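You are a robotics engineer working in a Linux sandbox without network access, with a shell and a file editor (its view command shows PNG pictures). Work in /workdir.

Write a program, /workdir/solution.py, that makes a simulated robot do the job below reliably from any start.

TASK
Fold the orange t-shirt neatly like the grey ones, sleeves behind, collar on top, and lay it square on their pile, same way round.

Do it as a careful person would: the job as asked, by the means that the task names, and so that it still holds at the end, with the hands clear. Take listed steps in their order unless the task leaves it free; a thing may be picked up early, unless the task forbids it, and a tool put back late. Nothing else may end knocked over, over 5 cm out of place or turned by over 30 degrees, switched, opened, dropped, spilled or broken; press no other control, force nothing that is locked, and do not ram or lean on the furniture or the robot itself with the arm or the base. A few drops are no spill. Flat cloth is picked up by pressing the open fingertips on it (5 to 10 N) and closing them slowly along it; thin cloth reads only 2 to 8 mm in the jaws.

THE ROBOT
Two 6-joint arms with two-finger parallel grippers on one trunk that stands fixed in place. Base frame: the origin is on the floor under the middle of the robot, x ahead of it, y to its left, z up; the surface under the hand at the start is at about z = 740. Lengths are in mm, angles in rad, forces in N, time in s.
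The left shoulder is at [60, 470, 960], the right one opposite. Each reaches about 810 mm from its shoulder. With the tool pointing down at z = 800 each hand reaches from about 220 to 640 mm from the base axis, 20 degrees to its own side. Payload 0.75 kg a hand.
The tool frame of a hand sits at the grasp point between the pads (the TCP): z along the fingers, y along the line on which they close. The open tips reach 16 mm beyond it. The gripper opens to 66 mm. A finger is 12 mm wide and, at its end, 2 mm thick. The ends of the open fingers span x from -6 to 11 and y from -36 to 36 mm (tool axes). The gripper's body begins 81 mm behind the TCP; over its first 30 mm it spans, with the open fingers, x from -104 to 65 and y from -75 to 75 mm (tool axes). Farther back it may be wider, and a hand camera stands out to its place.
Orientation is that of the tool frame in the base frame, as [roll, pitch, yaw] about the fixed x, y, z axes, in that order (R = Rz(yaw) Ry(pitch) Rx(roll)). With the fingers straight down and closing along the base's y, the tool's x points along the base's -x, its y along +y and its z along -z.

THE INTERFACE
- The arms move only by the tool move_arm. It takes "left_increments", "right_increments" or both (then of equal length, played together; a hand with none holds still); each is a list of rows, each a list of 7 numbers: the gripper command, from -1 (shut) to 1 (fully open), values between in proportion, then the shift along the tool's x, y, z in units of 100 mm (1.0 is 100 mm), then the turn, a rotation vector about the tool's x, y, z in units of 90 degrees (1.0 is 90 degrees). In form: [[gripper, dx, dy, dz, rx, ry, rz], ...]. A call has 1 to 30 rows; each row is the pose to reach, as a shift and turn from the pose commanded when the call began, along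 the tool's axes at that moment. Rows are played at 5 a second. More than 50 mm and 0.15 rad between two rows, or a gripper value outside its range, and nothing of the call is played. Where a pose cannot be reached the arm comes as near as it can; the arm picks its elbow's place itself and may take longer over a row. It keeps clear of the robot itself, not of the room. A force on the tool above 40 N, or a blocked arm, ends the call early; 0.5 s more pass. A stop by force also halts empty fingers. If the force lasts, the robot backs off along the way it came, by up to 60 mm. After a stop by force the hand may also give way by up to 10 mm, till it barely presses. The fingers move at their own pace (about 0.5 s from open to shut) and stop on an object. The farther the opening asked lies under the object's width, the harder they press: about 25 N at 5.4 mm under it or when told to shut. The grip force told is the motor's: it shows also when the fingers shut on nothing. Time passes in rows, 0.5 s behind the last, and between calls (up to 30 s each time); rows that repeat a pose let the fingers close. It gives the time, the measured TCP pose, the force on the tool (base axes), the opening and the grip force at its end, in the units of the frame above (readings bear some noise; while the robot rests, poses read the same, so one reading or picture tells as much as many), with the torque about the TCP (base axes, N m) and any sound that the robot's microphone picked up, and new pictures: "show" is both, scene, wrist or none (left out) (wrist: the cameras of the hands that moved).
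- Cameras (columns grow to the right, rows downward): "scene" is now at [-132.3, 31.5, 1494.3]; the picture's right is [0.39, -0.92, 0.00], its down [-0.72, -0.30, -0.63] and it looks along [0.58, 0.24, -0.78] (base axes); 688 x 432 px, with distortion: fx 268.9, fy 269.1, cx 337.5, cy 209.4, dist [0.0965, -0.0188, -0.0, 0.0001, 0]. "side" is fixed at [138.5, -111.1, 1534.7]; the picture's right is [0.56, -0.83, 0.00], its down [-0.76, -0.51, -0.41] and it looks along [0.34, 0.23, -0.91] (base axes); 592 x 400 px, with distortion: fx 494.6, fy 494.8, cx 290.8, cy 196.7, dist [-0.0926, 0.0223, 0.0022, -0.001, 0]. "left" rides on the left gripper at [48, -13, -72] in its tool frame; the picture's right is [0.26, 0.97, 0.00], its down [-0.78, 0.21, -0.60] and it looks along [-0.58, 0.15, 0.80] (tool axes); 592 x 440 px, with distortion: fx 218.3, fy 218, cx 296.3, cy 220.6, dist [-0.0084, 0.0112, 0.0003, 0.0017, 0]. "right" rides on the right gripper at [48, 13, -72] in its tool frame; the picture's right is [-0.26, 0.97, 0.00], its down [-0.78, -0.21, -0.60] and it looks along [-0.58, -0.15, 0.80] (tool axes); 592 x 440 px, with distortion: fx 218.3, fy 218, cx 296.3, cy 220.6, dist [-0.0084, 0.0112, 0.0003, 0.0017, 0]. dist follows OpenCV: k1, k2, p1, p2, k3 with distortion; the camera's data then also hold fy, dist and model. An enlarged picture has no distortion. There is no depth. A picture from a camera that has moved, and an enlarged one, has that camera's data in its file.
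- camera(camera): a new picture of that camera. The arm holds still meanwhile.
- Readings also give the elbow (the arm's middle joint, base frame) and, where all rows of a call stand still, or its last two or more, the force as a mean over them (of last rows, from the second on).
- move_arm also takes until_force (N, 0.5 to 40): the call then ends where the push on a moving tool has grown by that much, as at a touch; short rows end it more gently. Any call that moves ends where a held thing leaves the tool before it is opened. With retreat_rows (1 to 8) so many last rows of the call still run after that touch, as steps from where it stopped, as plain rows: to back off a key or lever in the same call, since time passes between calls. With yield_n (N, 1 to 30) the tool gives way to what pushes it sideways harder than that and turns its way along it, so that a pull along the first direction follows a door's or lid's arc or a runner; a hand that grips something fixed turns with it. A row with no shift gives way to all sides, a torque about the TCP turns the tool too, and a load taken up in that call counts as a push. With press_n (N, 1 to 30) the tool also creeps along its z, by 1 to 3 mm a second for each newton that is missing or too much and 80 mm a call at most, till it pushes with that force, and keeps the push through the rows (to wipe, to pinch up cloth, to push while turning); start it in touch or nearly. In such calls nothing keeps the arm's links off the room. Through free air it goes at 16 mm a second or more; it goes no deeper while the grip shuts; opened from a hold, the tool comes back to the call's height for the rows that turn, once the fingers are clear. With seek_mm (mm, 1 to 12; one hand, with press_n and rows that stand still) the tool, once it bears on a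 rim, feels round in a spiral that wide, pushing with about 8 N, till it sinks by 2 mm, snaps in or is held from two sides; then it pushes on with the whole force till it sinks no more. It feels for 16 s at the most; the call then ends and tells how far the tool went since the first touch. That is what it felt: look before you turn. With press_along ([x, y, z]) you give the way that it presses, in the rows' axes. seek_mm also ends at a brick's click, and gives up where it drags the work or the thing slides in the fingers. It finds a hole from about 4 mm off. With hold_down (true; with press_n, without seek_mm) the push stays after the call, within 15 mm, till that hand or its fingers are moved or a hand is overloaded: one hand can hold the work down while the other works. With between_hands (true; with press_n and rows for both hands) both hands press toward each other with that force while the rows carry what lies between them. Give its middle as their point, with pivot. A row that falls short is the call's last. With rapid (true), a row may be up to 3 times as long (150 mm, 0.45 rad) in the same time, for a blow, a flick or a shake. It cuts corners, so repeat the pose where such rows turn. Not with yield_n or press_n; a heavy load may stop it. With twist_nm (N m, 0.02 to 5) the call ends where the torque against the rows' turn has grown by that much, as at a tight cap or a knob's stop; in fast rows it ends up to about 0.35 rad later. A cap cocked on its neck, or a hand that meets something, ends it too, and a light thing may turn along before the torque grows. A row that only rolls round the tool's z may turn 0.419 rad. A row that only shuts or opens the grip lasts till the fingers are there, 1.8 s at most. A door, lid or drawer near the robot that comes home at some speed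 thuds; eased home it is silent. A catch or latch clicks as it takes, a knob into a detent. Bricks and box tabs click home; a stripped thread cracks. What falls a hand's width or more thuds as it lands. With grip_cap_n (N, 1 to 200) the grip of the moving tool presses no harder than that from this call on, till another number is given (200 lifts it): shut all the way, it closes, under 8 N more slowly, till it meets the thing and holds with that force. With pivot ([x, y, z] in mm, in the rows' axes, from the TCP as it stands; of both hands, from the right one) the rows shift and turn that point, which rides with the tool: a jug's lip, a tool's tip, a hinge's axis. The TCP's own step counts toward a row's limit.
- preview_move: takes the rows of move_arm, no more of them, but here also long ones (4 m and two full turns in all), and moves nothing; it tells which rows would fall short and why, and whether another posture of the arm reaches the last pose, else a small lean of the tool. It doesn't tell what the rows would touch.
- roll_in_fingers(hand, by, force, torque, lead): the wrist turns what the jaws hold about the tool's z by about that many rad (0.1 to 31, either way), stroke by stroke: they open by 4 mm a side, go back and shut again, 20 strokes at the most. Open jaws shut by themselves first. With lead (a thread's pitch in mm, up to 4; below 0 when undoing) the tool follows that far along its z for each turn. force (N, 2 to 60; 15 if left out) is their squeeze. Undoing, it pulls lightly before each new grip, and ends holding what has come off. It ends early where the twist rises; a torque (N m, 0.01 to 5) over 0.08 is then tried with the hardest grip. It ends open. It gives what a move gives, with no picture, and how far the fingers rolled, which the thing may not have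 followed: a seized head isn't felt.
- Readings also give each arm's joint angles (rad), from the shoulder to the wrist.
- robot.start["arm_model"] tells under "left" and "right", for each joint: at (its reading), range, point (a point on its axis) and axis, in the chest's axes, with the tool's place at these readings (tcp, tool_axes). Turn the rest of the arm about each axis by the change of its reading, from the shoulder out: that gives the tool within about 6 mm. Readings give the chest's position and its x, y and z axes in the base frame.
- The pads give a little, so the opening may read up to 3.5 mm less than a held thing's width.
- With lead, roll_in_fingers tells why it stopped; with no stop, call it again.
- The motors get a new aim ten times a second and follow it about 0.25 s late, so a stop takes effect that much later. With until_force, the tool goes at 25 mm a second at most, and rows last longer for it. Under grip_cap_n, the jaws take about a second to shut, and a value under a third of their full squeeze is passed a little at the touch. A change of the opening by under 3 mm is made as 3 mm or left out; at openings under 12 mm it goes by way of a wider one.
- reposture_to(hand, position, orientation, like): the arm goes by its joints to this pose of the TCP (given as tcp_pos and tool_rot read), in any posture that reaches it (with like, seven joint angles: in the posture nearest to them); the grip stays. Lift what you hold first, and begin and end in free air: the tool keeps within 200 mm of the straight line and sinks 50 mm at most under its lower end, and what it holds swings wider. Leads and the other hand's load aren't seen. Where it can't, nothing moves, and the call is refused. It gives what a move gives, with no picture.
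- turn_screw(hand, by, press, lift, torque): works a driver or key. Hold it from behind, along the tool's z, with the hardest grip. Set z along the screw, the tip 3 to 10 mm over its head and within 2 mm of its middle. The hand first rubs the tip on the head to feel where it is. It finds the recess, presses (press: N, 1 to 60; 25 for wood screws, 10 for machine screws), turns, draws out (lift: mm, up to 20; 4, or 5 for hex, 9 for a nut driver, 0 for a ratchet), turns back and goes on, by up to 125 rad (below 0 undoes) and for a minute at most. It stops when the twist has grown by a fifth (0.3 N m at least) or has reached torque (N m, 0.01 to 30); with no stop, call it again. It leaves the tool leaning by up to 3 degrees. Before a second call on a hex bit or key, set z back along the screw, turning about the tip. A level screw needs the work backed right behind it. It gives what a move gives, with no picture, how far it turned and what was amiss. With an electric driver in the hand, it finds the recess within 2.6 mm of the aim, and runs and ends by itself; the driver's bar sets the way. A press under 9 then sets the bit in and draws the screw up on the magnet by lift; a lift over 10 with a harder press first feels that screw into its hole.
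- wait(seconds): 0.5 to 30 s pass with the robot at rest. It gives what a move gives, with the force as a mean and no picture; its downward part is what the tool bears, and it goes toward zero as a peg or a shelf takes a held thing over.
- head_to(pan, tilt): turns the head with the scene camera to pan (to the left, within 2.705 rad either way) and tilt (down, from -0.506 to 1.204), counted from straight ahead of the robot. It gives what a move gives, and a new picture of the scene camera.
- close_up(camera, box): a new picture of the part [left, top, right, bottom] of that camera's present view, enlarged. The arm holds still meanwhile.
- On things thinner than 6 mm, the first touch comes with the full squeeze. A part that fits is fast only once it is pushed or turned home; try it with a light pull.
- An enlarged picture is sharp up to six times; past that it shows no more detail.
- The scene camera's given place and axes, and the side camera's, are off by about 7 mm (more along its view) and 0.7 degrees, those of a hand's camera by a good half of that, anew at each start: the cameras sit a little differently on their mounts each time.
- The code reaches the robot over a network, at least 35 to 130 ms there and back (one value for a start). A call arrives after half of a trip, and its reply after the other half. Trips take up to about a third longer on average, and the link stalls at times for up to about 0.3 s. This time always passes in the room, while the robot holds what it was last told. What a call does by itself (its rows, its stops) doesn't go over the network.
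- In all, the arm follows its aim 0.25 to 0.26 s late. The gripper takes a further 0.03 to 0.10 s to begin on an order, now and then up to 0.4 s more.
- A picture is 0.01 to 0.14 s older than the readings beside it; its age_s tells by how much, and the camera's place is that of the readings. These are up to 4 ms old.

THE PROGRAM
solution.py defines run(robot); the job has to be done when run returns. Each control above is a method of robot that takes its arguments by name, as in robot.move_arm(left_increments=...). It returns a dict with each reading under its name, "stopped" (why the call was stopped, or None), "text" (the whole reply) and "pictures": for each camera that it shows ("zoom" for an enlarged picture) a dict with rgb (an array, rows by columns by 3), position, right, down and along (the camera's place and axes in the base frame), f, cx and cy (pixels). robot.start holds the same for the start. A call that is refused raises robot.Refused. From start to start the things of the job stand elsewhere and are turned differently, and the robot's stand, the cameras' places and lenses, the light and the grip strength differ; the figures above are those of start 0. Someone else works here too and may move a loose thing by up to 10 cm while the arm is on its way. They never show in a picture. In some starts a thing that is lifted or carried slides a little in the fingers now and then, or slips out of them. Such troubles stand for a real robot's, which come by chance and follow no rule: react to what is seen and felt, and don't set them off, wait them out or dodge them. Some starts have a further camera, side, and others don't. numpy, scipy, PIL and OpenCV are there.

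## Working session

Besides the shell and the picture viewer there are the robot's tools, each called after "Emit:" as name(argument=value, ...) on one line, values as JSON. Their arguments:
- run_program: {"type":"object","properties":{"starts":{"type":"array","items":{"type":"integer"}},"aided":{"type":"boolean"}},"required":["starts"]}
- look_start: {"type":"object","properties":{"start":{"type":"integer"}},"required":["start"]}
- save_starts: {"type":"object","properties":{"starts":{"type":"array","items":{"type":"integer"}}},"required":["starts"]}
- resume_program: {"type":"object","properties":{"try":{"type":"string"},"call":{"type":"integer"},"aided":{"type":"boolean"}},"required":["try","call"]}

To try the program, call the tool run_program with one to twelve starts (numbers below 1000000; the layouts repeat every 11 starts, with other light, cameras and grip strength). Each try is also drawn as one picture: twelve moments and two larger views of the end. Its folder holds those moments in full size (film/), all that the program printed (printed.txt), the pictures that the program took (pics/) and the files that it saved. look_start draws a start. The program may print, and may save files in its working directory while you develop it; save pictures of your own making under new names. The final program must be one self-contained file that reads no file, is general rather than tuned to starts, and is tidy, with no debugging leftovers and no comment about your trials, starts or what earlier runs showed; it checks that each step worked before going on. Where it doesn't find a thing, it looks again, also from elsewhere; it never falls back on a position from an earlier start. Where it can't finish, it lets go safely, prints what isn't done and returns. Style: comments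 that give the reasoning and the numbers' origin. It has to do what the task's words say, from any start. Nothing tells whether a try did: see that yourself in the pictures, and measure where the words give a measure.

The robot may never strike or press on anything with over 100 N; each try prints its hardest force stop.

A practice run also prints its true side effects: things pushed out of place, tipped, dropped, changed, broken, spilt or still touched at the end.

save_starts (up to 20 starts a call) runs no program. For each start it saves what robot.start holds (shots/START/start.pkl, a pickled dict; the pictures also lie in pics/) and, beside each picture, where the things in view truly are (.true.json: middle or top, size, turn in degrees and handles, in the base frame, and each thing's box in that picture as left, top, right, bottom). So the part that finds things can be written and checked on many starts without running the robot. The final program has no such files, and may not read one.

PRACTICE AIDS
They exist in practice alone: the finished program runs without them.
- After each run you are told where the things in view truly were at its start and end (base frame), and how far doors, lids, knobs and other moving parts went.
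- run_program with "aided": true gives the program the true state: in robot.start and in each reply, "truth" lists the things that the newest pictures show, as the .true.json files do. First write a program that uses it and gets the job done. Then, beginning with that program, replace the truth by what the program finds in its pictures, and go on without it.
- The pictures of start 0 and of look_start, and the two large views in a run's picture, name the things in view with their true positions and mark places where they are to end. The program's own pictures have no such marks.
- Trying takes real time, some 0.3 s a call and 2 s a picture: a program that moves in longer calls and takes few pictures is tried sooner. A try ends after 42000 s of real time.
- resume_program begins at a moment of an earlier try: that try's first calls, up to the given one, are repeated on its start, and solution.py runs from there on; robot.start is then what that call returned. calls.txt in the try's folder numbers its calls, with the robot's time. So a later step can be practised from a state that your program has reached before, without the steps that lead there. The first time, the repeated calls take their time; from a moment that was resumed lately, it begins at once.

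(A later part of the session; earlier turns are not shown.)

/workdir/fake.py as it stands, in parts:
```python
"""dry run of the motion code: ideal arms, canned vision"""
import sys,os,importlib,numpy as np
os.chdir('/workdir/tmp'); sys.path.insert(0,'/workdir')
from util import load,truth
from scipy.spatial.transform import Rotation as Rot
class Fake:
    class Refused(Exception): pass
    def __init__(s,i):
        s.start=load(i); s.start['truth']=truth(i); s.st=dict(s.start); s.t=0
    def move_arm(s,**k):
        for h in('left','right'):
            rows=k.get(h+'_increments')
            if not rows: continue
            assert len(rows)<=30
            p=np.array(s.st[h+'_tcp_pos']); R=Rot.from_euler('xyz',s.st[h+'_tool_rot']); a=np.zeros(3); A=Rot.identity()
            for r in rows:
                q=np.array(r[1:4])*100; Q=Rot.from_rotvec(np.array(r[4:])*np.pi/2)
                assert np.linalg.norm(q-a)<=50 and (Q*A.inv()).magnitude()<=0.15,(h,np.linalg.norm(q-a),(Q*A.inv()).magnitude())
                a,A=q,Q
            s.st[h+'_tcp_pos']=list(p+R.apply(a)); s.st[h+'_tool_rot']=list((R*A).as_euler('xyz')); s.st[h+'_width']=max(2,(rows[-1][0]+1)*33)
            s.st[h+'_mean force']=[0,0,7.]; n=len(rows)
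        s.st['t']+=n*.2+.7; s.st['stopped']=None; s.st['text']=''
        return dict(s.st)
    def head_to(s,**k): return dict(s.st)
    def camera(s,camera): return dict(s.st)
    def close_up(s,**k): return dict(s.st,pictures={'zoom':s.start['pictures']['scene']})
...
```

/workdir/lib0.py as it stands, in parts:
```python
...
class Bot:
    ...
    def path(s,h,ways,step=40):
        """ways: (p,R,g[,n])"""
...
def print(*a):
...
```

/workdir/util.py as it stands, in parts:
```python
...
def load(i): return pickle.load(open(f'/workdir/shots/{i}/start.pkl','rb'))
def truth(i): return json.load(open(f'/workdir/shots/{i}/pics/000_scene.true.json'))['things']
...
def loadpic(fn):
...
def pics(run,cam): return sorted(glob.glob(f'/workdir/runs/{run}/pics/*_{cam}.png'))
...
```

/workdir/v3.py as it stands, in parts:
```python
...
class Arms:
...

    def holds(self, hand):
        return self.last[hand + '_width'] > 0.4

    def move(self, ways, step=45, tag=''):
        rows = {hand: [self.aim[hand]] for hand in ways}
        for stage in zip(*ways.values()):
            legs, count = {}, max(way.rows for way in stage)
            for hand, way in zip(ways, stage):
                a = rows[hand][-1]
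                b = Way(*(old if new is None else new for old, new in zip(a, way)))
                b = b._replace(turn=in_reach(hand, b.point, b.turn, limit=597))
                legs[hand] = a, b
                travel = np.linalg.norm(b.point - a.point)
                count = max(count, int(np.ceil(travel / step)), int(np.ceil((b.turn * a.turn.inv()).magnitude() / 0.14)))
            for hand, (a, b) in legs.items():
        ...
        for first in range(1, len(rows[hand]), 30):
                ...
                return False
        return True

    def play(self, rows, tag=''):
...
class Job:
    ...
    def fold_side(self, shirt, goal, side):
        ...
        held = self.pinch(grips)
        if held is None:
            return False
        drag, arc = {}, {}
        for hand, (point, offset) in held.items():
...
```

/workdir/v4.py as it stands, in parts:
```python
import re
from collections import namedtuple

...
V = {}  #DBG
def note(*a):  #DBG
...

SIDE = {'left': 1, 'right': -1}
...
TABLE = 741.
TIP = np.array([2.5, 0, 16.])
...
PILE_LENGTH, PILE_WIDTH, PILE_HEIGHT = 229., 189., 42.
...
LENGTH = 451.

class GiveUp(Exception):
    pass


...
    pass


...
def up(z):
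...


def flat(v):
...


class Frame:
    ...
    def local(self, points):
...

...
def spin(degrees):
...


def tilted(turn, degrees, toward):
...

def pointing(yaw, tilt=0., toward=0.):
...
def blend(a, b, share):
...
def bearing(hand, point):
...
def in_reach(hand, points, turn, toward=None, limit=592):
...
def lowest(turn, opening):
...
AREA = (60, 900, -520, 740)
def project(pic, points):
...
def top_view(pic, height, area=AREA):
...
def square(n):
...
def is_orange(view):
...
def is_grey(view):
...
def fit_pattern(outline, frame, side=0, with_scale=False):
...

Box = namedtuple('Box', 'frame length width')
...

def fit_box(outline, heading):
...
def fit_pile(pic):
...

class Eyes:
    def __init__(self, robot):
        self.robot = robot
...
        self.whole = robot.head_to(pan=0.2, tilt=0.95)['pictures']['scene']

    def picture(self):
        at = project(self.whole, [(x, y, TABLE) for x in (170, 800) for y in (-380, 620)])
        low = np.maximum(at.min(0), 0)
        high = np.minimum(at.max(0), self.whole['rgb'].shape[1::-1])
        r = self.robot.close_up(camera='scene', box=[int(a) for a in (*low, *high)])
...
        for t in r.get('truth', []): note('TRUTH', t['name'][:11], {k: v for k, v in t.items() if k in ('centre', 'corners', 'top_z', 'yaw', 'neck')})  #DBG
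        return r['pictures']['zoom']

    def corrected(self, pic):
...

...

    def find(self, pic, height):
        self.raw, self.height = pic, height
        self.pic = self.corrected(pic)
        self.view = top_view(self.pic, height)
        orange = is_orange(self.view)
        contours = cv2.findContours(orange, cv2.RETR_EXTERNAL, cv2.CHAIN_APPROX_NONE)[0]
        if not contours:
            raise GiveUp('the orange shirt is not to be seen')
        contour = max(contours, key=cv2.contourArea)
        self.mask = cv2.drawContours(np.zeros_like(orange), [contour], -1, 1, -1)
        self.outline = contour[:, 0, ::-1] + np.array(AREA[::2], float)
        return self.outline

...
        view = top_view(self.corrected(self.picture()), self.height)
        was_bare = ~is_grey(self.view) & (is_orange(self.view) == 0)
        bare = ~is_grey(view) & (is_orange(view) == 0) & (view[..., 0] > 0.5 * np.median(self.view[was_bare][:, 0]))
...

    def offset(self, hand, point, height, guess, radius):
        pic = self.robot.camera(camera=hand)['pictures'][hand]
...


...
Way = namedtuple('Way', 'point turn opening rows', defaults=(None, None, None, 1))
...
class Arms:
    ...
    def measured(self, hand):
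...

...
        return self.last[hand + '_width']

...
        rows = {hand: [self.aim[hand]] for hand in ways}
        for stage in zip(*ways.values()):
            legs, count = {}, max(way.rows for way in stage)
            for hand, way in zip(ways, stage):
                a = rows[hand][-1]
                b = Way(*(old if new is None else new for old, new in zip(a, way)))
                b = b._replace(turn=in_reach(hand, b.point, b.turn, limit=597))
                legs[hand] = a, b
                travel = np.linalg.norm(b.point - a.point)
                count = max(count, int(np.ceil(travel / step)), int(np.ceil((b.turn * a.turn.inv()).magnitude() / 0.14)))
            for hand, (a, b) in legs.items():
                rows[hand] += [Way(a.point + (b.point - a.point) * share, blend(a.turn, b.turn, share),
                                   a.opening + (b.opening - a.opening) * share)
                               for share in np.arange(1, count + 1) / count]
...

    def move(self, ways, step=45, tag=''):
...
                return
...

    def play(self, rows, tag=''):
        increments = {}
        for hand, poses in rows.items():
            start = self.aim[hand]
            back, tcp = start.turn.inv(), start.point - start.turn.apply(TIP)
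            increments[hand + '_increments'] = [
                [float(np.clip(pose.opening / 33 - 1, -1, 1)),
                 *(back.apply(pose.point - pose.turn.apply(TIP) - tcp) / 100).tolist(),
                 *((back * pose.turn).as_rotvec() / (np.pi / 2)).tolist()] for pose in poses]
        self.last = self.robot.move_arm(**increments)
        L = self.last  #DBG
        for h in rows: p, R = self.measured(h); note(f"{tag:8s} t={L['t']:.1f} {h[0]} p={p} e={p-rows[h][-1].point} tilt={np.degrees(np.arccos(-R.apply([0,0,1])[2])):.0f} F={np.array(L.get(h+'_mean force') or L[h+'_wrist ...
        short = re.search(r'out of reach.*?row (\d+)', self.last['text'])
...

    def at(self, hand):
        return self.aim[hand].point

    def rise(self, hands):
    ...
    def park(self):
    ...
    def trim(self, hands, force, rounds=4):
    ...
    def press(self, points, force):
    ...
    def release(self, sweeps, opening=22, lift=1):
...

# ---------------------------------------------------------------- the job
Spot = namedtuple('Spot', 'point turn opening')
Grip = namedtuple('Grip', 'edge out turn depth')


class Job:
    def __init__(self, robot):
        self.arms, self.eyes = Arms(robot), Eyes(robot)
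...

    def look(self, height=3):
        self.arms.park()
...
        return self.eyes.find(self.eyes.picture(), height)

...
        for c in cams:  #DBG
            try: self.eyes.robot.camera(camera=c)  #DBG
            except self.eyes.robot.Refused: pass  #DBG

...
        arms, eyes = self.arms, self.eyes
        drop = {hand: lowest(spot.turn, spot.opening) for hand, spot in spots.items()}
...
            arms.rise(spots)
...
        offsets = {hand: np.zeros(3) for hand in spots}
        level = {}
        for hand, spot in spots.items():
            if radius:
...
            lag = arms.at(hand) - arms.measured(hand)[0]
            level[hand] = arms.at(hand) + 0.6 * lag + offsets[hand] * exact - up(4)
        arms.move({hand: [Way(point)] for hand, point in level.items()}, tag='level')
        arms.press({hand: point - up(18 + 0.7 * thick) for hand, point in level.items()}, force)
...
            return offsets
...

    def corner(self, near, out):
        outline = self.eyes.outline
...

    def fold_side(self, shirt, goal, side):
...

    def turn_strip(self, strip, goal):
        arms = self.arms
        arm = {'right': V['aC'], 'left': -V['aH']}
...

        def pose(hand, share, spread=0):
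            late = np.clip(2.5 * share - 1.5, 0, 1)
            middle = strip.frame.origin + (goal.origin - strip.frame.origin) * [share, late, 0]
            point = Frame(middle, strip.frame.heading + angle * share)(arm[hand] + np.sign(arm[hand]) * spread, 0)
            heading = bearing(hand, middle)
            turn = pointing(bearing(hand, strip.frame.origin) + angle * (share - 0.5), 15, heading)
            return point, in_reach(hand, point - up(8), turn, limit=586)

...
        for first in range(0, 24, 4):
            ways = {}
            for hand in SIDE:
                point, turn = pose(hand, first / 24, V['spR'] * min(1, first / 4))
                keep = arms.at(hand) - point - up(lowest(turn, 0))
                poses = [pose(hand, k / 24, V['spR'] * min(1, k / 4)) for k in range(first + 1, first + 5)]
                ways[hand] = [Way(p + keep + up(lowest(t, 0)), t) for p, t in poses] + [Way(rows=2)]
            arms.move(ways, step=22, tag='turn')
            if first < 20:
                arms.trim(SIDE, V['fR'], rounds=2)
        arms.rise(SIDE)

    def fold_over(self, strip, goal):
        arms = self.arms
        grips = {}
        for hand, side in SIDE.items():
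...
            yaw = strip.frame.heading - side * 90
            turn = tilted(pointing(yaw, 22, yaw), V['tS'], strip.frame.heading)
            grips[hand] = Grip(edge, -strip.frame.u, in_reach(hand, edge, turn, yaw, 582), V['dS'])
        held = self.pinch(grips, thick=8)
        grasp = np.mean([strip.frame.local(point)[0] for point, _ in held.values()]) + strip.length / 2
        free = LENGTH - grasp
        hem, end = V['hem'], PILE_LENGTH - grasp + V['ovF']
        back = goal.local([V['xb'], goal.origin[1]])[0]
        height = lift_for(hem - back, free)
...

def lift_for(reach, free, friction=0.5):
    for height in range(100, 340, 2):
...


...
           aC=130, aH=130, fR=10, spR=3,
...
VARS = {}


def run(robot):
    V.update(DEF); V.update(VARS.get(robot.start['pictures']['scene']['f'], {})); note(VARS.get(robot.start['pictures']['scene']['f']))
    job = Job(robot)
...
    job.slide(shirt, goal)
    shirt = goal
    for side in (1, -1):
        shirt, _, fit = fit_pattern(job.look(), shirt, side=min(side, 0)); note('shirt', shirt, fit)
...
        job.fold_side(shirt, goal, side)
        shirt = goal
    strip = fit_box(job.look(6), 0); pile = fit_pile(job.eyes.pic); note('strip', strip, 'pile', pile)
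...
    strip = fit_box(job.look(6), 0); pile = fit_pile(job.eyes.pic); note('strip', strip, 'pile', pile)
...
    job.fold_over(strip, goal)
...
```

```bash
cd /workdir && python3 - <<'E'
import re
s=open('v3.py').read()
head=s[:s.index('class Eyes:')]
head=head.replace('''class GiveUp(Exception):
    pass
''','''class GiveUp(Exception):
    pass


class Interrupted(Exception):
    pass
''')
rest='''class Eyes:
    def __init__(self, robot):
        self.robot = robot
        self.along = np.zeros(3)
        self.aside = np.zeros(3)
        self.sightings = []
        self.whole = robot.head_to(pan=0.2, tilt=0.95)['pictures']['scene']

    def picture(self):
        at = project(self.whole, [(x, y, TABLE) for x in (170, 800) for y in (-380, 620)])
        low = np.maximum(at.min(0), 0)
        high = np.minimum(at.max(0), self.whole['rgb'].shape[1::-1])
        r = self.robot.close_up(camera='scene', box=[int(a) for a in (*low, *high)])
        note('ZOOM')  #DBG
        for t in r.get('truth', []): note('TRUTH', t['name'][:11], {k: v for k, v in t.items() if k in ('centre', 'corners', 'top_z', 'yaw', 'neck')})  #DBG
        return r['pictures']['zoom']

    def corrected(self, pic):
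        return dict(pic, position=np.array(pic['position']) + self.along + self.aside)

    def adjust(self):
        if self.sightings:
            self.aside = np.median(self.sightings, axis=0)

    def find(self, pic, height):
        self.raw, self.height = pic, height
        self.pic = self.corrected(pic)
        self.view = top_view(self.pic, height)
        orange = is_orange(self.view)
        contours = cv2.findContours(orange, cv2.RETR_EXTERNAL, cv2.CHAIN_APPROX_NONE)[0]
        if not contours:
            raise GiveUp('the orange shirt is not to be seen')
        contour = max(contours, key=cv2.contourArea)
        self.mask = cv2.drawContours(np.zeros_like(orange), [contour], -1, 1, -1)
        self.outline = contour[:, 0, ::-1] + np.array(AREA[::2], float)
        return self.outline

    def has_moved(self, pile=None):
        view = top_view(self.corrected(self.picture()), self.height)
        was_bare = ~is_grey(self.view) & (is_orange(self.view) == 0)
        bare = ~is_grey(view) & (is_orange(view) == 0) & (view[..., 0] > 0.5 * np.median(self.view[was_bare][:, 0]))
        was_covered = self.mask.copy()
        if pile:
            corners = [pile(u * 90, v * 80)[:2] - AREA[::2] for u, v in ((1, 1), (1, -1), (-1, -1), (-1, 1))]
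            cv2.fillConvexPoly(was_covered, np.int32(corners)[:, ::-1].copy(), 1)
        was_covered = cv2.erode(was_covered, square(13)) > 0
        was_bare = cv2.erode(was_bare.astype(np.uint8), square(13)) > 0
        changed = (bare & was_covered) | ((is_orange(view) > 0) & was_bare)
        n = cv2.morphologyEx(changed.astype(np.uint8), cv2.MORPH_OPEN, square(5)).sum()
        note('   changed', n)  #DBG
        return n > 1200

''' + s[s.index('    def offset(self'):s.index('    def move(self, ways')] + '''    def rows(self, ways, step):
        rows = {hand: [self.aim[hand]] for hand in ways}
        for stage in zip(*ways.values()):
            legs, count = {}, max(way.rows for way in stage)
            for hand, way in zip(ways, stage):
                a = rows[hand][-1]
                b = Way(*(old if new is None else new for old, new in zip(a, way)))
                b = b._replace(turn=in_reach(hand, b.point, b.turn, limit=597))
                legs[hand] = a, b
                travel = np.linalg.norm(b.point - a.point)
                count = max(count, int(np.ceil(travel / step)), int(np.ceil((b.turn * a.turn.inv()).magnitude() / 0.14)))
            for hand, (a, b) in legs.items():
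                rows[hand] += [Way(a.point + (b.point - a.point) * share, blend(a.turn, b.turn, share),
                                   a.opening + (b.opening - a.opening) * share)
                               for share in np.arange(1, count + 1) / count]
        return {hand: poses[1:] for hand, poses in rows.items()}

    def move(self, ways, step=45, tag=''):
        rows = self.rows(ways, step)
        for _ in range(12):
            done = self.play({hand: poses[:30] for hand, poses in rows.items()}, tag)
            rows = self.rows({hand: poses[done:] for hand, poses in rows.items()}, 45)
            if not any(rows.values()):
                return
        raise Interrupted('an arm cannot follow its path')

    def play(self, rows, tag=''):
        increments = {}
        for hand, poses in rows.items():
            start = self.aim[hand]
            back, tcp = start.turn.inv(), start.point - start.turn.apply(TIP)
            increments[hand + '_increments'] = [
                [float(np.clip(pose.opening / 33 - 1, -1, 1)),
                 *(back.apply(pose.point - pose.turn.apply(TIP) - tcp) / 100).tolist(),
                 *((back * pose.turn).as_rotvec() / (np.pi / 2)).tolist()] for pose in poses]
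        self.last = self.robot.move_arm(**increments)
        L = self.last  #DBG
        for h in rows: p, R = self.measured(h); note(f"{tag:8s} t={L['t']:.1f} {h[0]} p={p} e={p-rows[h][-1].point} tilt={np.degrees(np.arccos(-R.apply([0,0,1])[2])):.0f} F={np.array(L.get(h+'_mean force') or L[h+'_wrist_force'])} w={L[h+'_width']} ff={L[h+'_finger_force']}")  #DBG
        short = re.search(r'out of reach.*?row (\\d+)', self.last['text'])
        if not short and not self.last['stopped']:
            self.aim.update({hand: poses[-1] for hand, poses in rows.items()})
            return len(poses)
        note('CUT', L['stopped'], [l for l in L['text'].split('\\n') if not l.startswith(('left_', 'right_', 'chest')) and 'joints allow' not in l][:6])  #DBG
        gaps = sum(np.linalg.norm([pose.point for pose in poses] - self.measured(hand)[0], axis=1) for hand, poses in rows.items())
        done = min(int(short[1]), len(poses)) if short else 1 + int(np.argmin(gaps))
        for hand, poses in rows.items():
            self.aim[hand] = Way(*self.measured(hand), poses[done - 1].opening)
        if re.search('force|block', str(self.last['stopped'])):
            raise Interrupted(self.last['stopped'])
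        return done

''' + s[s.index('    def at(self, hand)'):s.index('# ---------------------------------------------------------------- the job')] + '''# ---------------------------------------------------------------- the job
Spot = namedtuple('Spot', 'point turn opening')
Grip = namedtuple('Grip', 'edge out turn depth')


class Job:
    def __init__(self, robot):
        self.arms, self.eyes = Arms(robot), Eyes(robot)
        self.pile = None

    def look(self, height=3):
        self.arms.park()
        self.eyes.adjust()
        note('aside', self.eyes.aside)  #DBG
        return self.eyes.find(self.eyes.picture(), height)

    def debug(self, name, cams=()):  #DBG
        self.eyes.picture(); note(name)  #DBG
        for c in cams:  #DBG
            try: self.eyes.robot.camera(camera=c)  #DBG
            except self.eyes.robot.Refused: pass  #DBG

    def land(self, spots, force, thick=0, radius=60, exact=True, check=True):
        arms, eyes = self.arms, self.eyes
        drop = {hand: lowest(spot.turn, spot.opening) for hand, spot in spots.items()}
        arms.move({hand: [Way(spot.point + up(thick + 70 + drop[hand]), spot.turn, spot.opening),
                          Way(spot.point + up(thick + 18 + drop[hand]), rows=3)] for hand, spot in spots.items()}, tag='above')
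        if check and eyes.has_moved(self.pile):
            arms.rise(spots)
            raise Interrupted('something was moved while the hands were on their way')
        offsets = {hand: np.zeros(3) for hand in spots}
        level = {}
        for hand, spot in spots.items():
            if radius:
                offsets[hand] = eyes.offset(hand, spot.point, 2 + thick / 3, offsets[hand], radius)
            lag = arms.at(hand) - arms.measured(hand)[0]
            level[hand] = arms.at(hand) + 0.6 * lag + offsets[hand] * exact - up(4)
        arms.move({hand: [Way(point)] for hand, point in level.items()}, tag='level')
        arms.press({hand: point - up(18 + 0.7 * thick) for hand, point in level.items()}, force)
        if not radius:
            return offsets

        def miss(hand):
            tips = arms.measured(hand)[0]
            offsets[hand] = eyes.offset(hand, spots[hand].point, tips[2] - TABLE - drop[hand] + 3, offsets[hand], radius)
            note('   miss', hand, flat(spots[hand].point + offsets[hand] - tips))  #DBG
            return flat(spots[hand].point + offsets[hand] - tips)

        misses = {hand: miss(hand) for hand in spots}
        again = {hand: arms.at(hand) + m for hand, m in misses.items() if exact and np.linalg.norm(m) > 7}
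        if again:
            arms.move({hand: [Way(arms.at(hand) + up(45 + thick), rows=2), Way(), Way(point + up(45 + thick)), Way(point + up(20))]
                       for hand, point in again.items()}, tag='hop')
            arms.press(again, force)
            for hand in again:
                miss(hand)
        eyes.sightings += [eyes.aside + offset for offset in offsets.values()]
        return offsets

    def pinch(self, grips, thick=0, least=0.4):
        arms, held = self.arms, {}
        for attempt in range(3):
            todo = {hand: grip._replace(depth=grip.depth + 6 * attempt) for hand, grip in grips.items() if hand not in held}
            spots, span = {}, {}
            for hand, grip in todo.items():
                span[hand] = np.linalg.norm(flat(grip.turn.apply([0, 0.5, 0])))
                opening = min(66, (grip.depth + 14 + thick / 2) / (2 * span[hand]))
                depth = min(grip.depth, 2 * span[hand] * opening - 11)
                spots[hand] = Spot(grip.edge + grip.out * (opening * span[hand] - depth), grip.turn, opening)
            offsets = self.land(spots, V['fP'], thick, check=attempt == 0)
            ways, found = {}, {}
            for hand, grip in todo.items():
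                wide = spots[hand].opening
                inner = arms.measured(hand)[0] - grip.out * wide * span[hand] - offsets[hand]
                found[hand] = flat(inner) + up(TABLE), offsets[hand]
                shift = -grip.out * (wide * span[hand] + 3) - up(lowest(grip.turn, wide) - lowest(grip.turn, 0)) * V['sink']
                shut = arms.at(hand) + shift
                ways[hand] = [Way(shut - shift * 13 / wide, None, 13, 4), Way(shut, None, 0), Way(shut + up(3), rows=3),
                              Way(shut + up(34 + thick / 2), rows=3), Way()]
            arms.move(ways, tag='pinch')
            held.update({hand: found[hand] for hand in todo if arms.width(hand) > (least if attempt < 1 else 0.4)})
            empty = [hand for hand in todo if hand not in held]
            if not empty:
                return held
            note('MISSED', empty)  #DBG
            arms.move({hand: [Way(arms.at(hand) - up(14))] for hand in empty}, tag='back')
            arms.release({hand: grips[hand].out * 20 for hand in empty}, opening=30)
        raise Interrupted('the cloth does not come up in the fingers')

    def find_shirt(self, first):
        outline = self.look()
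        guess = Frame((outline[:, 0].max() - LENGTH, (outline[:, 1].min() + outline[:, 1].max()) / 2), 0)
        shirt, scale, fit = fit_pattern(outline, guess, with_scale=first)
        if first:
            eyes = self.eyes
            eyes.along = eyes.along + (np.array(eyes.pic['position']) - shirt(230 * scale, 0)) * (1 / scale - 1)
            shirt, _, fit = fit_pattern(eyes.find(eyes.raw, 3), shirt)
        note('shirt', shirt, scale, fit)  #DBG
        return shirt

    def slide(self, shirt, goal):
        arms = self.arms
        spots = {}
        for hand, side in SIDE.items():
            start, end = shirt(V['uS'], side * V['vS']), goal(V['uS'], side * V['vS'])
            spots[hand] = Spot(start, in_reach(hand, [end, start], pointing(bearing(hand, start)), limit=580), 50)
        offsets = self.land(spots, 6, radius=100, exact=False)
        common = np.mean(list(offsets.values()), 0)
        ways = {}
        for hand in SIDE:
            at = shirt.local(arms.measured(hand)[0] - offsets[hand])
            travel = goal(*at) - shirt(*at) - common
            travel *= 1 + 4 / max(4, np.linalg.norm(travel))
            ways[hand] = [Way(arms.at(hand) + travel, spin(goal.heading - shirt.heading) * arms.aim[hand].turn)]
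        arms.move(ways, step=12, tag='slide')
        arms.rise(SIDE)

''' + s[s.index('    def corner(self'):s.index('    def turn_strip(')].replace('''        if held is None:
            return False
''','').replace('''        return True
''','') + '''    def turn_strip(self, strip, goal):
        arms = self.arms
        arm = {'right': V['aC'], 'left': -V['aH']}
        angle = goal.heading - strip.frame.heading

        def pose(hand, share, spread=0):
            late = np.clip(2.5 * share - 1.5, 0, 1)
            middle = strip.frame.origin + (goal.origin - strip.frame.origin) * [share, late, 0]
            point = Frame(middle, strip.frame.heading + angle * share)(arm[hand] + np.sign(arm[hand]) * spread, 0)
            heading = bearing(hand, middle)
            turn = pointing(bearing(hand, strip.frame.origin) + angle * (share - 0.5), 15, heading)
            return point, in_reach(hand, point - up(8), turn, limit=586)

        self.land({hand: Spot(*pose(hand, 0), 0) for hand in SIDE}, V['fR'], thick=12, radius=0)
        for first in range(0, 24, 4):
            ways = {}
            for hand in SIDE:
                point, turn = pose(hand, first / 24, V['spR'] * min(1, first / 4))
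                keep = arms.at(hand) - point - up(lowest(turn, 0))
                poses = [pose(hand, k / 24, V['spR'] * min(1, k / 4)) for k in range(first + 1, first + 5)]
                ways[hand] = [Way(p + keep + up(lowest(t, 0)), t) for p, t in poses] + [Way(rows=2)]
            arms.move(ways, step=22, tag='turn')
            if first < 20:
                arms.trim(SIDE, V['fR'], rounds=2)
        arms.rise(SIDE)

    def fold_over(self, strip, goal):
        arms = self.arms
        grips = {}
        for hand, side in SIDE.items():
            edge = strip.frame(14 - strip.length / 2, side * max(60, strip.width / 2 - V['inS']))
            yaw = strip.frame.heading - side * 90
            turn = tilted(pointing(yaw, 22, yaw), V['tS'], strip.frame.heading)
            grips[hand] = Grip(edge, -strip.frame.u, in_reach(hand, edge, turn, yaw, 582), V['dS'])
        held = self.pinch(grips, thick=8)
        grasp = np.mean([strip.frame.local(point)[0] for point, _ in held.values()]) + strip.length / 2
        free = LENGTH - grasp
        hem, end = V['hem'], PILE_LENGTH - grasp + V['ovF']
        back = goal.local([V['xb'], goal.origin[1]])[0]
        height = lift_for(hem - back, free)
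        note('   grasp', grasp, 'back', back, 'height', height, [strip.frame.local(point) + [strip.length / 2, 0] for point, _ in held.values()])  #DBG
        lift, lay = {}, {}
        for hand, (point, offset) in held.items():
            side = SIDE[hand]
            u0, v0 = goal.local(point)
            v, lead = v0 + side * V['spS'], u0 - np.mean([goal.local(p)[0] for p, _ in held.values()])
            yaw = goal.heading - side * 90
            level = pointing(yaw, 22, yaw)
            lift[hand] = [Way(goal(u0 - 10, v0, 60) + offset), Way(goal((u0 + back) / 2, (v0 + v) / 2, 0.6 * height) + offset, level),
                          Way(goal(back, v, height - lead) + offset), Way(rows=2)]
            top = free - hem + 5
            lay[hand] = [Way(goal(-15, v, top - lead) + offset)]
            for share in np.linspace(0.2, 1, 5):
                z = V['zF'] + (top - V['zF']) * (1 - share) + V['bulge'] * np.sin(np.pi * share)
                lay[hand].append(Way(goal(-15 + (end - lead + 15) * share, v + V['skew'] * share, z) + offset,
                                     tilted(level, V['tF'] * share, goal.heading + 180)))
        arms.move(lift, step=25, tag='lift')
        arms.move(lay, step=25, tag='lay')
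        self.debug('laid')  #DBG
        arms.release({hand: goal.u * V['swF'] for hand in SIDE}, opening=V['opF'])

    def carry_onto(self, packet, pile):
        arms, frame = self.arms, packet.frame
        turn = pointing(frame.heading, V['tX'], frame.heading - 90)
        point, offset = self.pinch({'left': Grip(frame(V['uX'], packet.width / 2), frame.v, turn, V['dX'])}, thick=18)['left']
        u, v = frame.local(point)
        note('   pinched at', u, packet.width / 2 - v)  #DBG

        def way(across, height, tilt):
            return Way(pile(u, across, PILE_HEIGHT + height) + offset, pointing(pile.heading, tilt, pile.heading - 90))

        rim, high, low = -PILE_WIDTH / 2 + V['rX'], V['hX'], V['zX']
        arms.move({'left': [Way(point + offset + 20 * pile.v + up(60)), way(rim - 70, high, V['tC']), way(rim, high, V['tC'])]}, step=18, tag='X1')
        self.debug('hang', ['side'])  #DBG
        arms.move({'left': [way(rim + (v - rim) * np.sin(a), low + (high - low) * np.cos(a) ** V['pX'], V['tC'] + (V['tE'] - V['tC']) * np.sin(a))
                            for a in np.radians([18, 36, 54, 72, 89.9])]}, step=15, tag='X2')
        for _ in range(2):
            at = pile.local(self.eyes.find(self.eyes.picture(), PILE_HEIGHT + 10))
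            trailing = np.median(at[(abs(at[:, 0]) < 80) & (at[:, 1] < -30), 1])
            rest = min(50, -trailing - packet.width / 2 - V['lagX'])
            note('rest', rest, 'u', np.percentile(at[:, 0], [1.5, 98.5]))  #DBG
            if not rest > 5:
                break
            arms.move({'left': [Way(arms.at('left') + pile.v * (rest + 2), rows=2), Way()]}, step=10, tag='X3')
        arms.release({'left': pile.v * V['swX']}, opening=V['opX'])


''' + s[s.index('def lift_for'):s.index('DEF = dict')] + '''DEF = dict(E=95, dA=37, dB=36, zA=18, zB=22, swA=12, swB=22, tA=30, tP=0, fP=8, sink=1, uS=362, vS=128,
           aC=130, aH=130, fR=10, spR=3,
           inS=22, tS=8, dS=40, hem=204, ovF=6, xb=250, spS=2, zF=28, bulge=0, tF=25, swF=25, opF=26, skew=0,
           tX=15, uX=0, dX=45, rX=20, hX=100, pX=1, zX=18, tC=15, tE=25, lagX=4, swX=18, opX=32)
VARS = {}


def run(robot):
    V.update(DEF); V.update(VARS.get(robot.start['pictures']['scene']['f'], {})); note(VARS.get(robot.start['pictures']['scene']['f']))
    job = Job(robot)
    shirt = job.find_shirt(True)
    goal = Frame((280, 0), 0)
    job.slide(shirt, goal)
    shirt = goal
    for side in (1, -1):
        shirt, _, fit = fit_pattern(job.look(), shirt, side=min(side, 0)); note('shirt', shirt, fit)
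        goal = Frame((280, side * 45), 0)
        job.fold_side(shirt, goal, side)
        shirt = goal
    strip = fit_box(job.look(6), 0); pile = fit_pile(job.eyes.pic); note('strip', strip, 'pile', pile)
    goal = Frame((492, min(130, pile.origin[1] - PILE_WIDTH - 95)), pile.heading - 180); note('turn goal', goal)
    job.turn_strip(strip, goal)
    strip = fit_box(job.look(6), 0); pile = fit_pile(job.eyes.pic); note('strip', strip, 'pile', pile)
    goal = Frame(strip.frame(-pile.local(strip.frame.origin)[0] - PILE_LENGTH / 2 - 8, 0), strip.frame.heading); note('fold goal', goal)
    job.fold_over(strip, goal)
    packet = fit_box(job.look(12), 0); job.pile = pile = fit_pile(job.eyes.pic); note('packet', packet, 'pile', pile, pile.local(packet.frame.origin))
    job.carry_onto(packet, pile)
    packet = fit_box(job.look(PILE_HEIGHT + 12), 0); note('placed', packet, pile.local(packet.frame.origin), packet.frame.heading - pile.heading)
    job.debug('end', ['side'])
'''
out='import re\n'+head+rest
out=out.replace('''    def holds(self, hand):
        return self.last[hand + '_width'] > 0.4''','''    def width(self, hand):
        return self.last[hand + '_width']''')
out=out.replace("Box = namedtuple('Box', 'frame length width')","Box = namedtuple('Box', 'frame length width')\nBox.__repr__ = lambda b: f'{b.frame} {b.length:.0f}x{b.width:.0f}'  #DBG")
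open('v4.py','w').write(out)
E
python3 -c "
from util import *
for i in range(110,122): print(i, i%11, load(i)['pictures']['scene']['f'], list(load(i)['pictures']), truth(i)[0]['centre'], truth(i)[1]['centre'], truth(i)[1]['yaw'])
"; sed -n '/def corner/,/def turn_strip/p' v4.py
```

```text
110 0 250.3 ['scene', 'right', 'left', 'side'] [443.0, 36.0, 742.0] [369.0, 414.0, 771.0] -87.0
111 1 270.7 ['scene', 'right', 'left', 'side'] [436.0, 63.0, 742.0] [364.0, 462.0, 771.0] -87.0
112 2 271.1 ['scene', 'right', 'left', 'side'] [445.0, -40.0, 742.0] [362.0, 358.0, 771.0] -88.0
113 3 299.3 ['scene', 'right', 'left', 'side'] [428.0, 32.0, 742.0] [332.0, 424.0, 771.0] -89.0
114 4 280.8 ['scene', 'right', 'left', 'side'] [418.0, 38.0, 742.0] [373.0, 430.0, 771.0] -87.0
115 5 355.9 ['scene', 'right', 'left', 'side'] [428.0, 31.0, 742.0] [336.0, 409.0, 771.0] -91.0
116 6 322.7 ['scene', 'right', 'left', 'side'] [444.0, 75.0, 742.0] [385.0, 475.0, 771.0] -89.0
117 7 271.5 ['scene', 'right', 'left', 'side'] [418.0, -24.0, 742.0] [342.0, 379.0, 771.0] -87.0
118 8 285.0 ['scene', 'right', 'left', 'side'] [455.0, -37.0, 742.0] [345.0, 372.0, 771.0] -86.0
119 9 348.4 ['scene', 'right', 'left', 'side'] [486.0, 80.0, 742.0] [361.0, 460.0, 771.0] -86.0
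120 10 267.3 ['scene', 'right', 'left', 'side'] [440.0, -12.0, 742.0] [335.0, 375.0, 771.0] -89.0
121 0 280.4 ['scene', 'right', 'left', 'side'] [443.0, 36.0, 742.0] [369.0, 414.0, 771.0] -87.0
    def corner(self, near, out):
        outline = self.eyes.outline
        close = outline[np.linalg.norm(outline - near[:2], axis=1) < 45]
        if not len(close):
            return near
        return near + out * (np.max((close - near[:2]) @ out[:2]) + 2)

    def fold_side(self, shirt, goal, side):
        arms = self.arms
        cuff, hem = ('left', 'right')[::side]
        corners = {hem: (0, side * 166.5), cuff: (342, side * 257)}
        yaw = {hem: side * 50, cuff: -side * 19}
        grips = {}
        for hand in SIDE:
            heading = shirt.heading + yaw[hand]
            out = unit(heading + side * 90)
            edge = self.corner(shirt(*corners[hand]), out)
            note('   corner', hand, edge - shirt(*corners[hand]))  #DBG
            turn = tilted(pointing(heading), V['tP'], heading - side * 90)
            grips[hand] = Grip(edge, out, in_reach(hand, [edge, edge - 45 * out], turn, heading, 582), V['dA'] if hand == hem else V['dB'])
        held = self.pinch(grips)
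        drag, arc = {}, {}
        for hand, (point, offset) in held.items():
            u, v = shirt.local(point)
            is_hem = hand == hem
            v_end = 2 * V['E'] + 6 - side * v - (6 if is_hem else 0)
            z_end, sweep = (V['zA'], V['swA']) if is_hem else (V['zB'], V['swB'])
            toward = side * 80 if is_hem else None
            start = goal(u, v, 18) + offset
            first = in_reach(hand, start, pointing(yaw[hand]), toward)
            last = in_reach(hand, goal(u, side * (v_end - sweep), z_end) + offset,
                            pointing(yaw[hand], V['tA'] * is_hem, side * 80), toward)
            drag[hand], arc[hand] = [Way(start, first)], []
            radius = (side * v - v_end) / 2
            for k in range(1, 13):
                angle = np.pi * k / 12
                point = goal(u, v - side * radius * (1 - np.cos(angle)), 18 + (z_end - 18) * k / 12 + 0.8 * radius * np.sin(angle))
                arc[hand].append(Way(point + offset, blend(first, last, k / 10)))
        arms.move(drag, step=18, tag='drag')
        arms.move(arc, step=35, tag='arc')
        arms.release({hem: unit(-side * 90) * V['swA'], cuff: unit(-side * 90) * V['swB']})

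    def turn_strip(self, strip, goal):
```

```bash
cd /workdir && python3 - <<'E'
s=open('v4.py').read()
s=s.replace("pile.origin[1] - PILE_WIDTH - 95)","pile.origin[1] - PILE_WIDTH - V['gap'])").replace("tX=15, uX=0,","gap=95, tX=15, uX=0,")
s=s.replace("VARS = {}","""VARS = {250.3: dict(), 270.7: dict(hX=150, tC=0, rX=10, tS=0), 271.1: dict(hX=125, tX=25, tE=35, swX=25, bulge=-10),
        299.3: dict(hX=80, tC=25, tX=25, uX=8, tS=14), 280.8: dict(hX=150, tC=25, tX=35, tE=45, swX=30, rX=30, gap=135, tF=40, swF=30),
        355.9: dict(tX=8, tC=0, tE=10, uX=8, zF=20), 322.7: dict(hX=125, tC=0, uX=8, pX=1.5),
        271.5: dict(tX=35, tC=35, tE=45, swX=30, gap=135, spS=6), 285.0: dict(hX=140, tX=20, dX=52, pX=1.5, tF=10),
        348.4: dict(hX=80, tE=15, dX=52, zX=28, dS=46), 267.3: dict(hX=125, tX=42, tC=30, tE=50, swX=35, gap=160, inS=30),
        280.4: dict(hX=115, tX=20, tC=30, tE=35, uX=-8, zX=28, opF=40)}""")
open('v4.py','w').write(s)
open('fake4.py','w').write('''"""dry run of the motion code: ideal arms, canned vision"""
import sys,os,importlib,numpy as np
os.chdir('/workdir/tmp'); sys.path.insert(0,'/workdir')
from fake import Fake
from util import truth,loadpic,pics
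M=importlib.import_module(sys.argv[1])
zoom=loadpic(pics('008_start10','zoom')[0])
Fake.close_up=lambda s,**k: dict(s.st,pictures={'zoom':zoom},truth=[])
for i in map(int,sys.argv[2].split(',')):
    T=truth(i); pile=M.Frame(T[1]['centre'],T[1]['yaw']+90); y=min(130,pile.origin[1]-284); F=M.Frame; B=M.Box
    boxes=iter([B(F((503,-45),1),448,186),B(F((490,y),-3),448,186),B(F((pile.origin[0],y),2),230,190)]+[B(F(pile(3,0),2),230,190)]*5)
    M.fit_box=lambda *a:next(boxes); M.fit_pile=lambda p:pile
    M.Eyes.offset=lambda s,h,p,z,g,r:g; M.Eyes.has_moved=lambda *a:False; M.Job.corner=lambda s,n,o:n
    hem=np.mean(T[0]['own_corners'][:2],0)
    n=[0]
    def fp(C,f,side=0,with_scale=False):
        n[0]+=1
        return (F(hem,3) if n[0]<=2 else f),1,1
    M.fit_pattern=fp
    out=[]; M.note=lambda *a:out.append(' '.join(map(str,a)))
    r=Fake(i); M.run(r); print(i,round(r.st['t']),[o for o in out if 'STEEP' in o or 'CUT' in o or 'grasp' in o])
    if len(sys.argv)>3: print('\\n'.join(o[:100] for o in out))
''')
E
python3 fake4.py v4 110,111,112,113,114,115,116,117,118,119,120,121 2>&1 | cut -c1-250; python3 fake4.py v4 114 v | tail -32
```

```text
110 149 ['   grasp 54.000000000000114 back -11.826119578915888 height 260 [array([54., 71.]), array([ 54., -71.])]']
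111 150 ['   grasp 54.00000000000017 back -9.351893453240443 height 262 [array([54., 71.]), array([ 54., -71.])]']
112 150 ['   grasp 54.00000000000023 back 0.18070942338886992 height 270 [array([54., 71.]), array([ 54., -71.])]']
113 150 ['   grasp 54.000000000000085 back 34.91965583741394 height 298 [array([54., 71.]), array([ 54., -71.])]']
114 151 ['   grasp 54.00000000000017 back -16.644778208907475 height 256 [array([54., 71.]), array([ 54., -71.])]']
115 149 ['   grasp 54.000000000000114 back 40.991080352750274 height 302 [array([54., 71.]), array([ 54., -71.])]']
116 151 ['   grasp 54.000000000000085 back -18.81475911572729 height 254 [array([54., 71.]), array([ 54., -71.])]']
117 149 ['   grasp 54.000000000000114 back 15.063024798881385 height 282 [array([54., 71.]), array([ 54., -71.])]']
118 149 ['   grasp 54.000000000000284 back 6.987394300040735 height 276 [array([54., 71.]), array([ 54., -71.])]']
119 149 ['   grasp 60.00000000000017 back -12.129921149368846 height 252 [array([60., 71.]), array([ 60., -71.])]']
120 150 ['   grasp 54.0000000000002 back 32.102374691209754 height 296 [array([54., 63.]), array([ 54., -63.])]']
121 149 ['   grasp 54.000000000000085 back -11.826119578915888 height 260 [array([54., 71.]), array([ 54., -71.])]']
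ZOOM
laid
release  t=122.3 l p=[524.2 227.6 909.7] e=[ 0.  0. -0.] tilt=39 F=[0. 0. 7.] w=26.0 ff=0.2
release  t=122.3 r p=[498.3   8.  902.5] e=[-0. -0.  0.] tilt=58 F=[0. 0. 7.] w=26.0 ff=0.0
park     t=125.8 l p=[ 330.  540. 1000.] e=[ 0.  0. -0.] tilt=0 F=[0. 0. 7.] w=66.0 ff=0.2
park     t=125.8 r p=[ 330. -440. 1000.] e=[ 0. -0.  0.] tilt=0 F=[0. 0. 7.] w=66.0 ff=0.0
aside [0. 0. 0.]
ZOOM
packet F(373,130,2.0) 230x190 pile F(373,430,3.0) [ -15.7 -299.6]
above    t=128.9 l p=[370.2 208.9 795.9] e=[ 0.  0. -0.] tilt=35 F=[0. 0. 7.] w=66.0 ff=0.2
level    t=129.8 l p=[370.2 208.9 791.9] e=[ 0.  0. -0.] tilt=35 F=[0. 0. 7.] w=66.0 ff=0.2
press    t=131.5 l p=[370.2 208.9 761.3] e=[ 0.  0. -0.] tilt=35 F=[0. 0. 7.] w=66.0 ff=0.2
   miss left [-0. -0.  0.]
pinch    t=134.6 l p=[371.3 178.9 785.4] e=[ 0.  0. -0.] tilt=35 F=[0. 0. 7.] w=2 ff=0.2
   pinched at 2.810429267149607e-13 43.06403492307337
X1       t=138.5 l p=[376.4 365.6 933. ] e=[ 0.  0. -0.] tilt=25 F=[0. 0. 7.] w=2 ff=0.2
ZOOM
hang
X2       t=142.2 l p=[370.3 481.9 801.2] e=[ 0.  0. -0.] tilt=45 F=[0. 0. 7.] w=2 ff=0.2
ZOOM
rest 50 u [-209.6  189.5]
X3       t=144.3 l p=[367.6 533.8 801.2] e=[ 0.  0. -0.] tilt=45 F=[0. 0. 7.] w=2 ff=0.2
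ZOOM
rest 50 u [-209.6  189.5]
X3       t=146.4 l p=[364.8 585.7 801.2] e=[ 0.  0. -0.] tilt=45 F=[0. 0. 7.] w=2 ff=0.2
release  t=148.9 l p=[360.7 665.1 941.7] e=[ 0.  0. -0.] tilt=45 F=[0. 0. 7.] w=32.0 ff=0.2
park     t=150.8 l p=[ 330.  540. 1000.] e=[ 0.  0. -0.] tilt=0 F=[0. 0. 7.] w=66.0 ff=0.2
aside [0. 0. 0.]
ZOOM
placed F(376,430,2.0) 230x190 [3. 0.] -1.0
ZOOM
end
```

```bash
cd /workdir && cp v4.py solution.py
```

```text
(no output)
```

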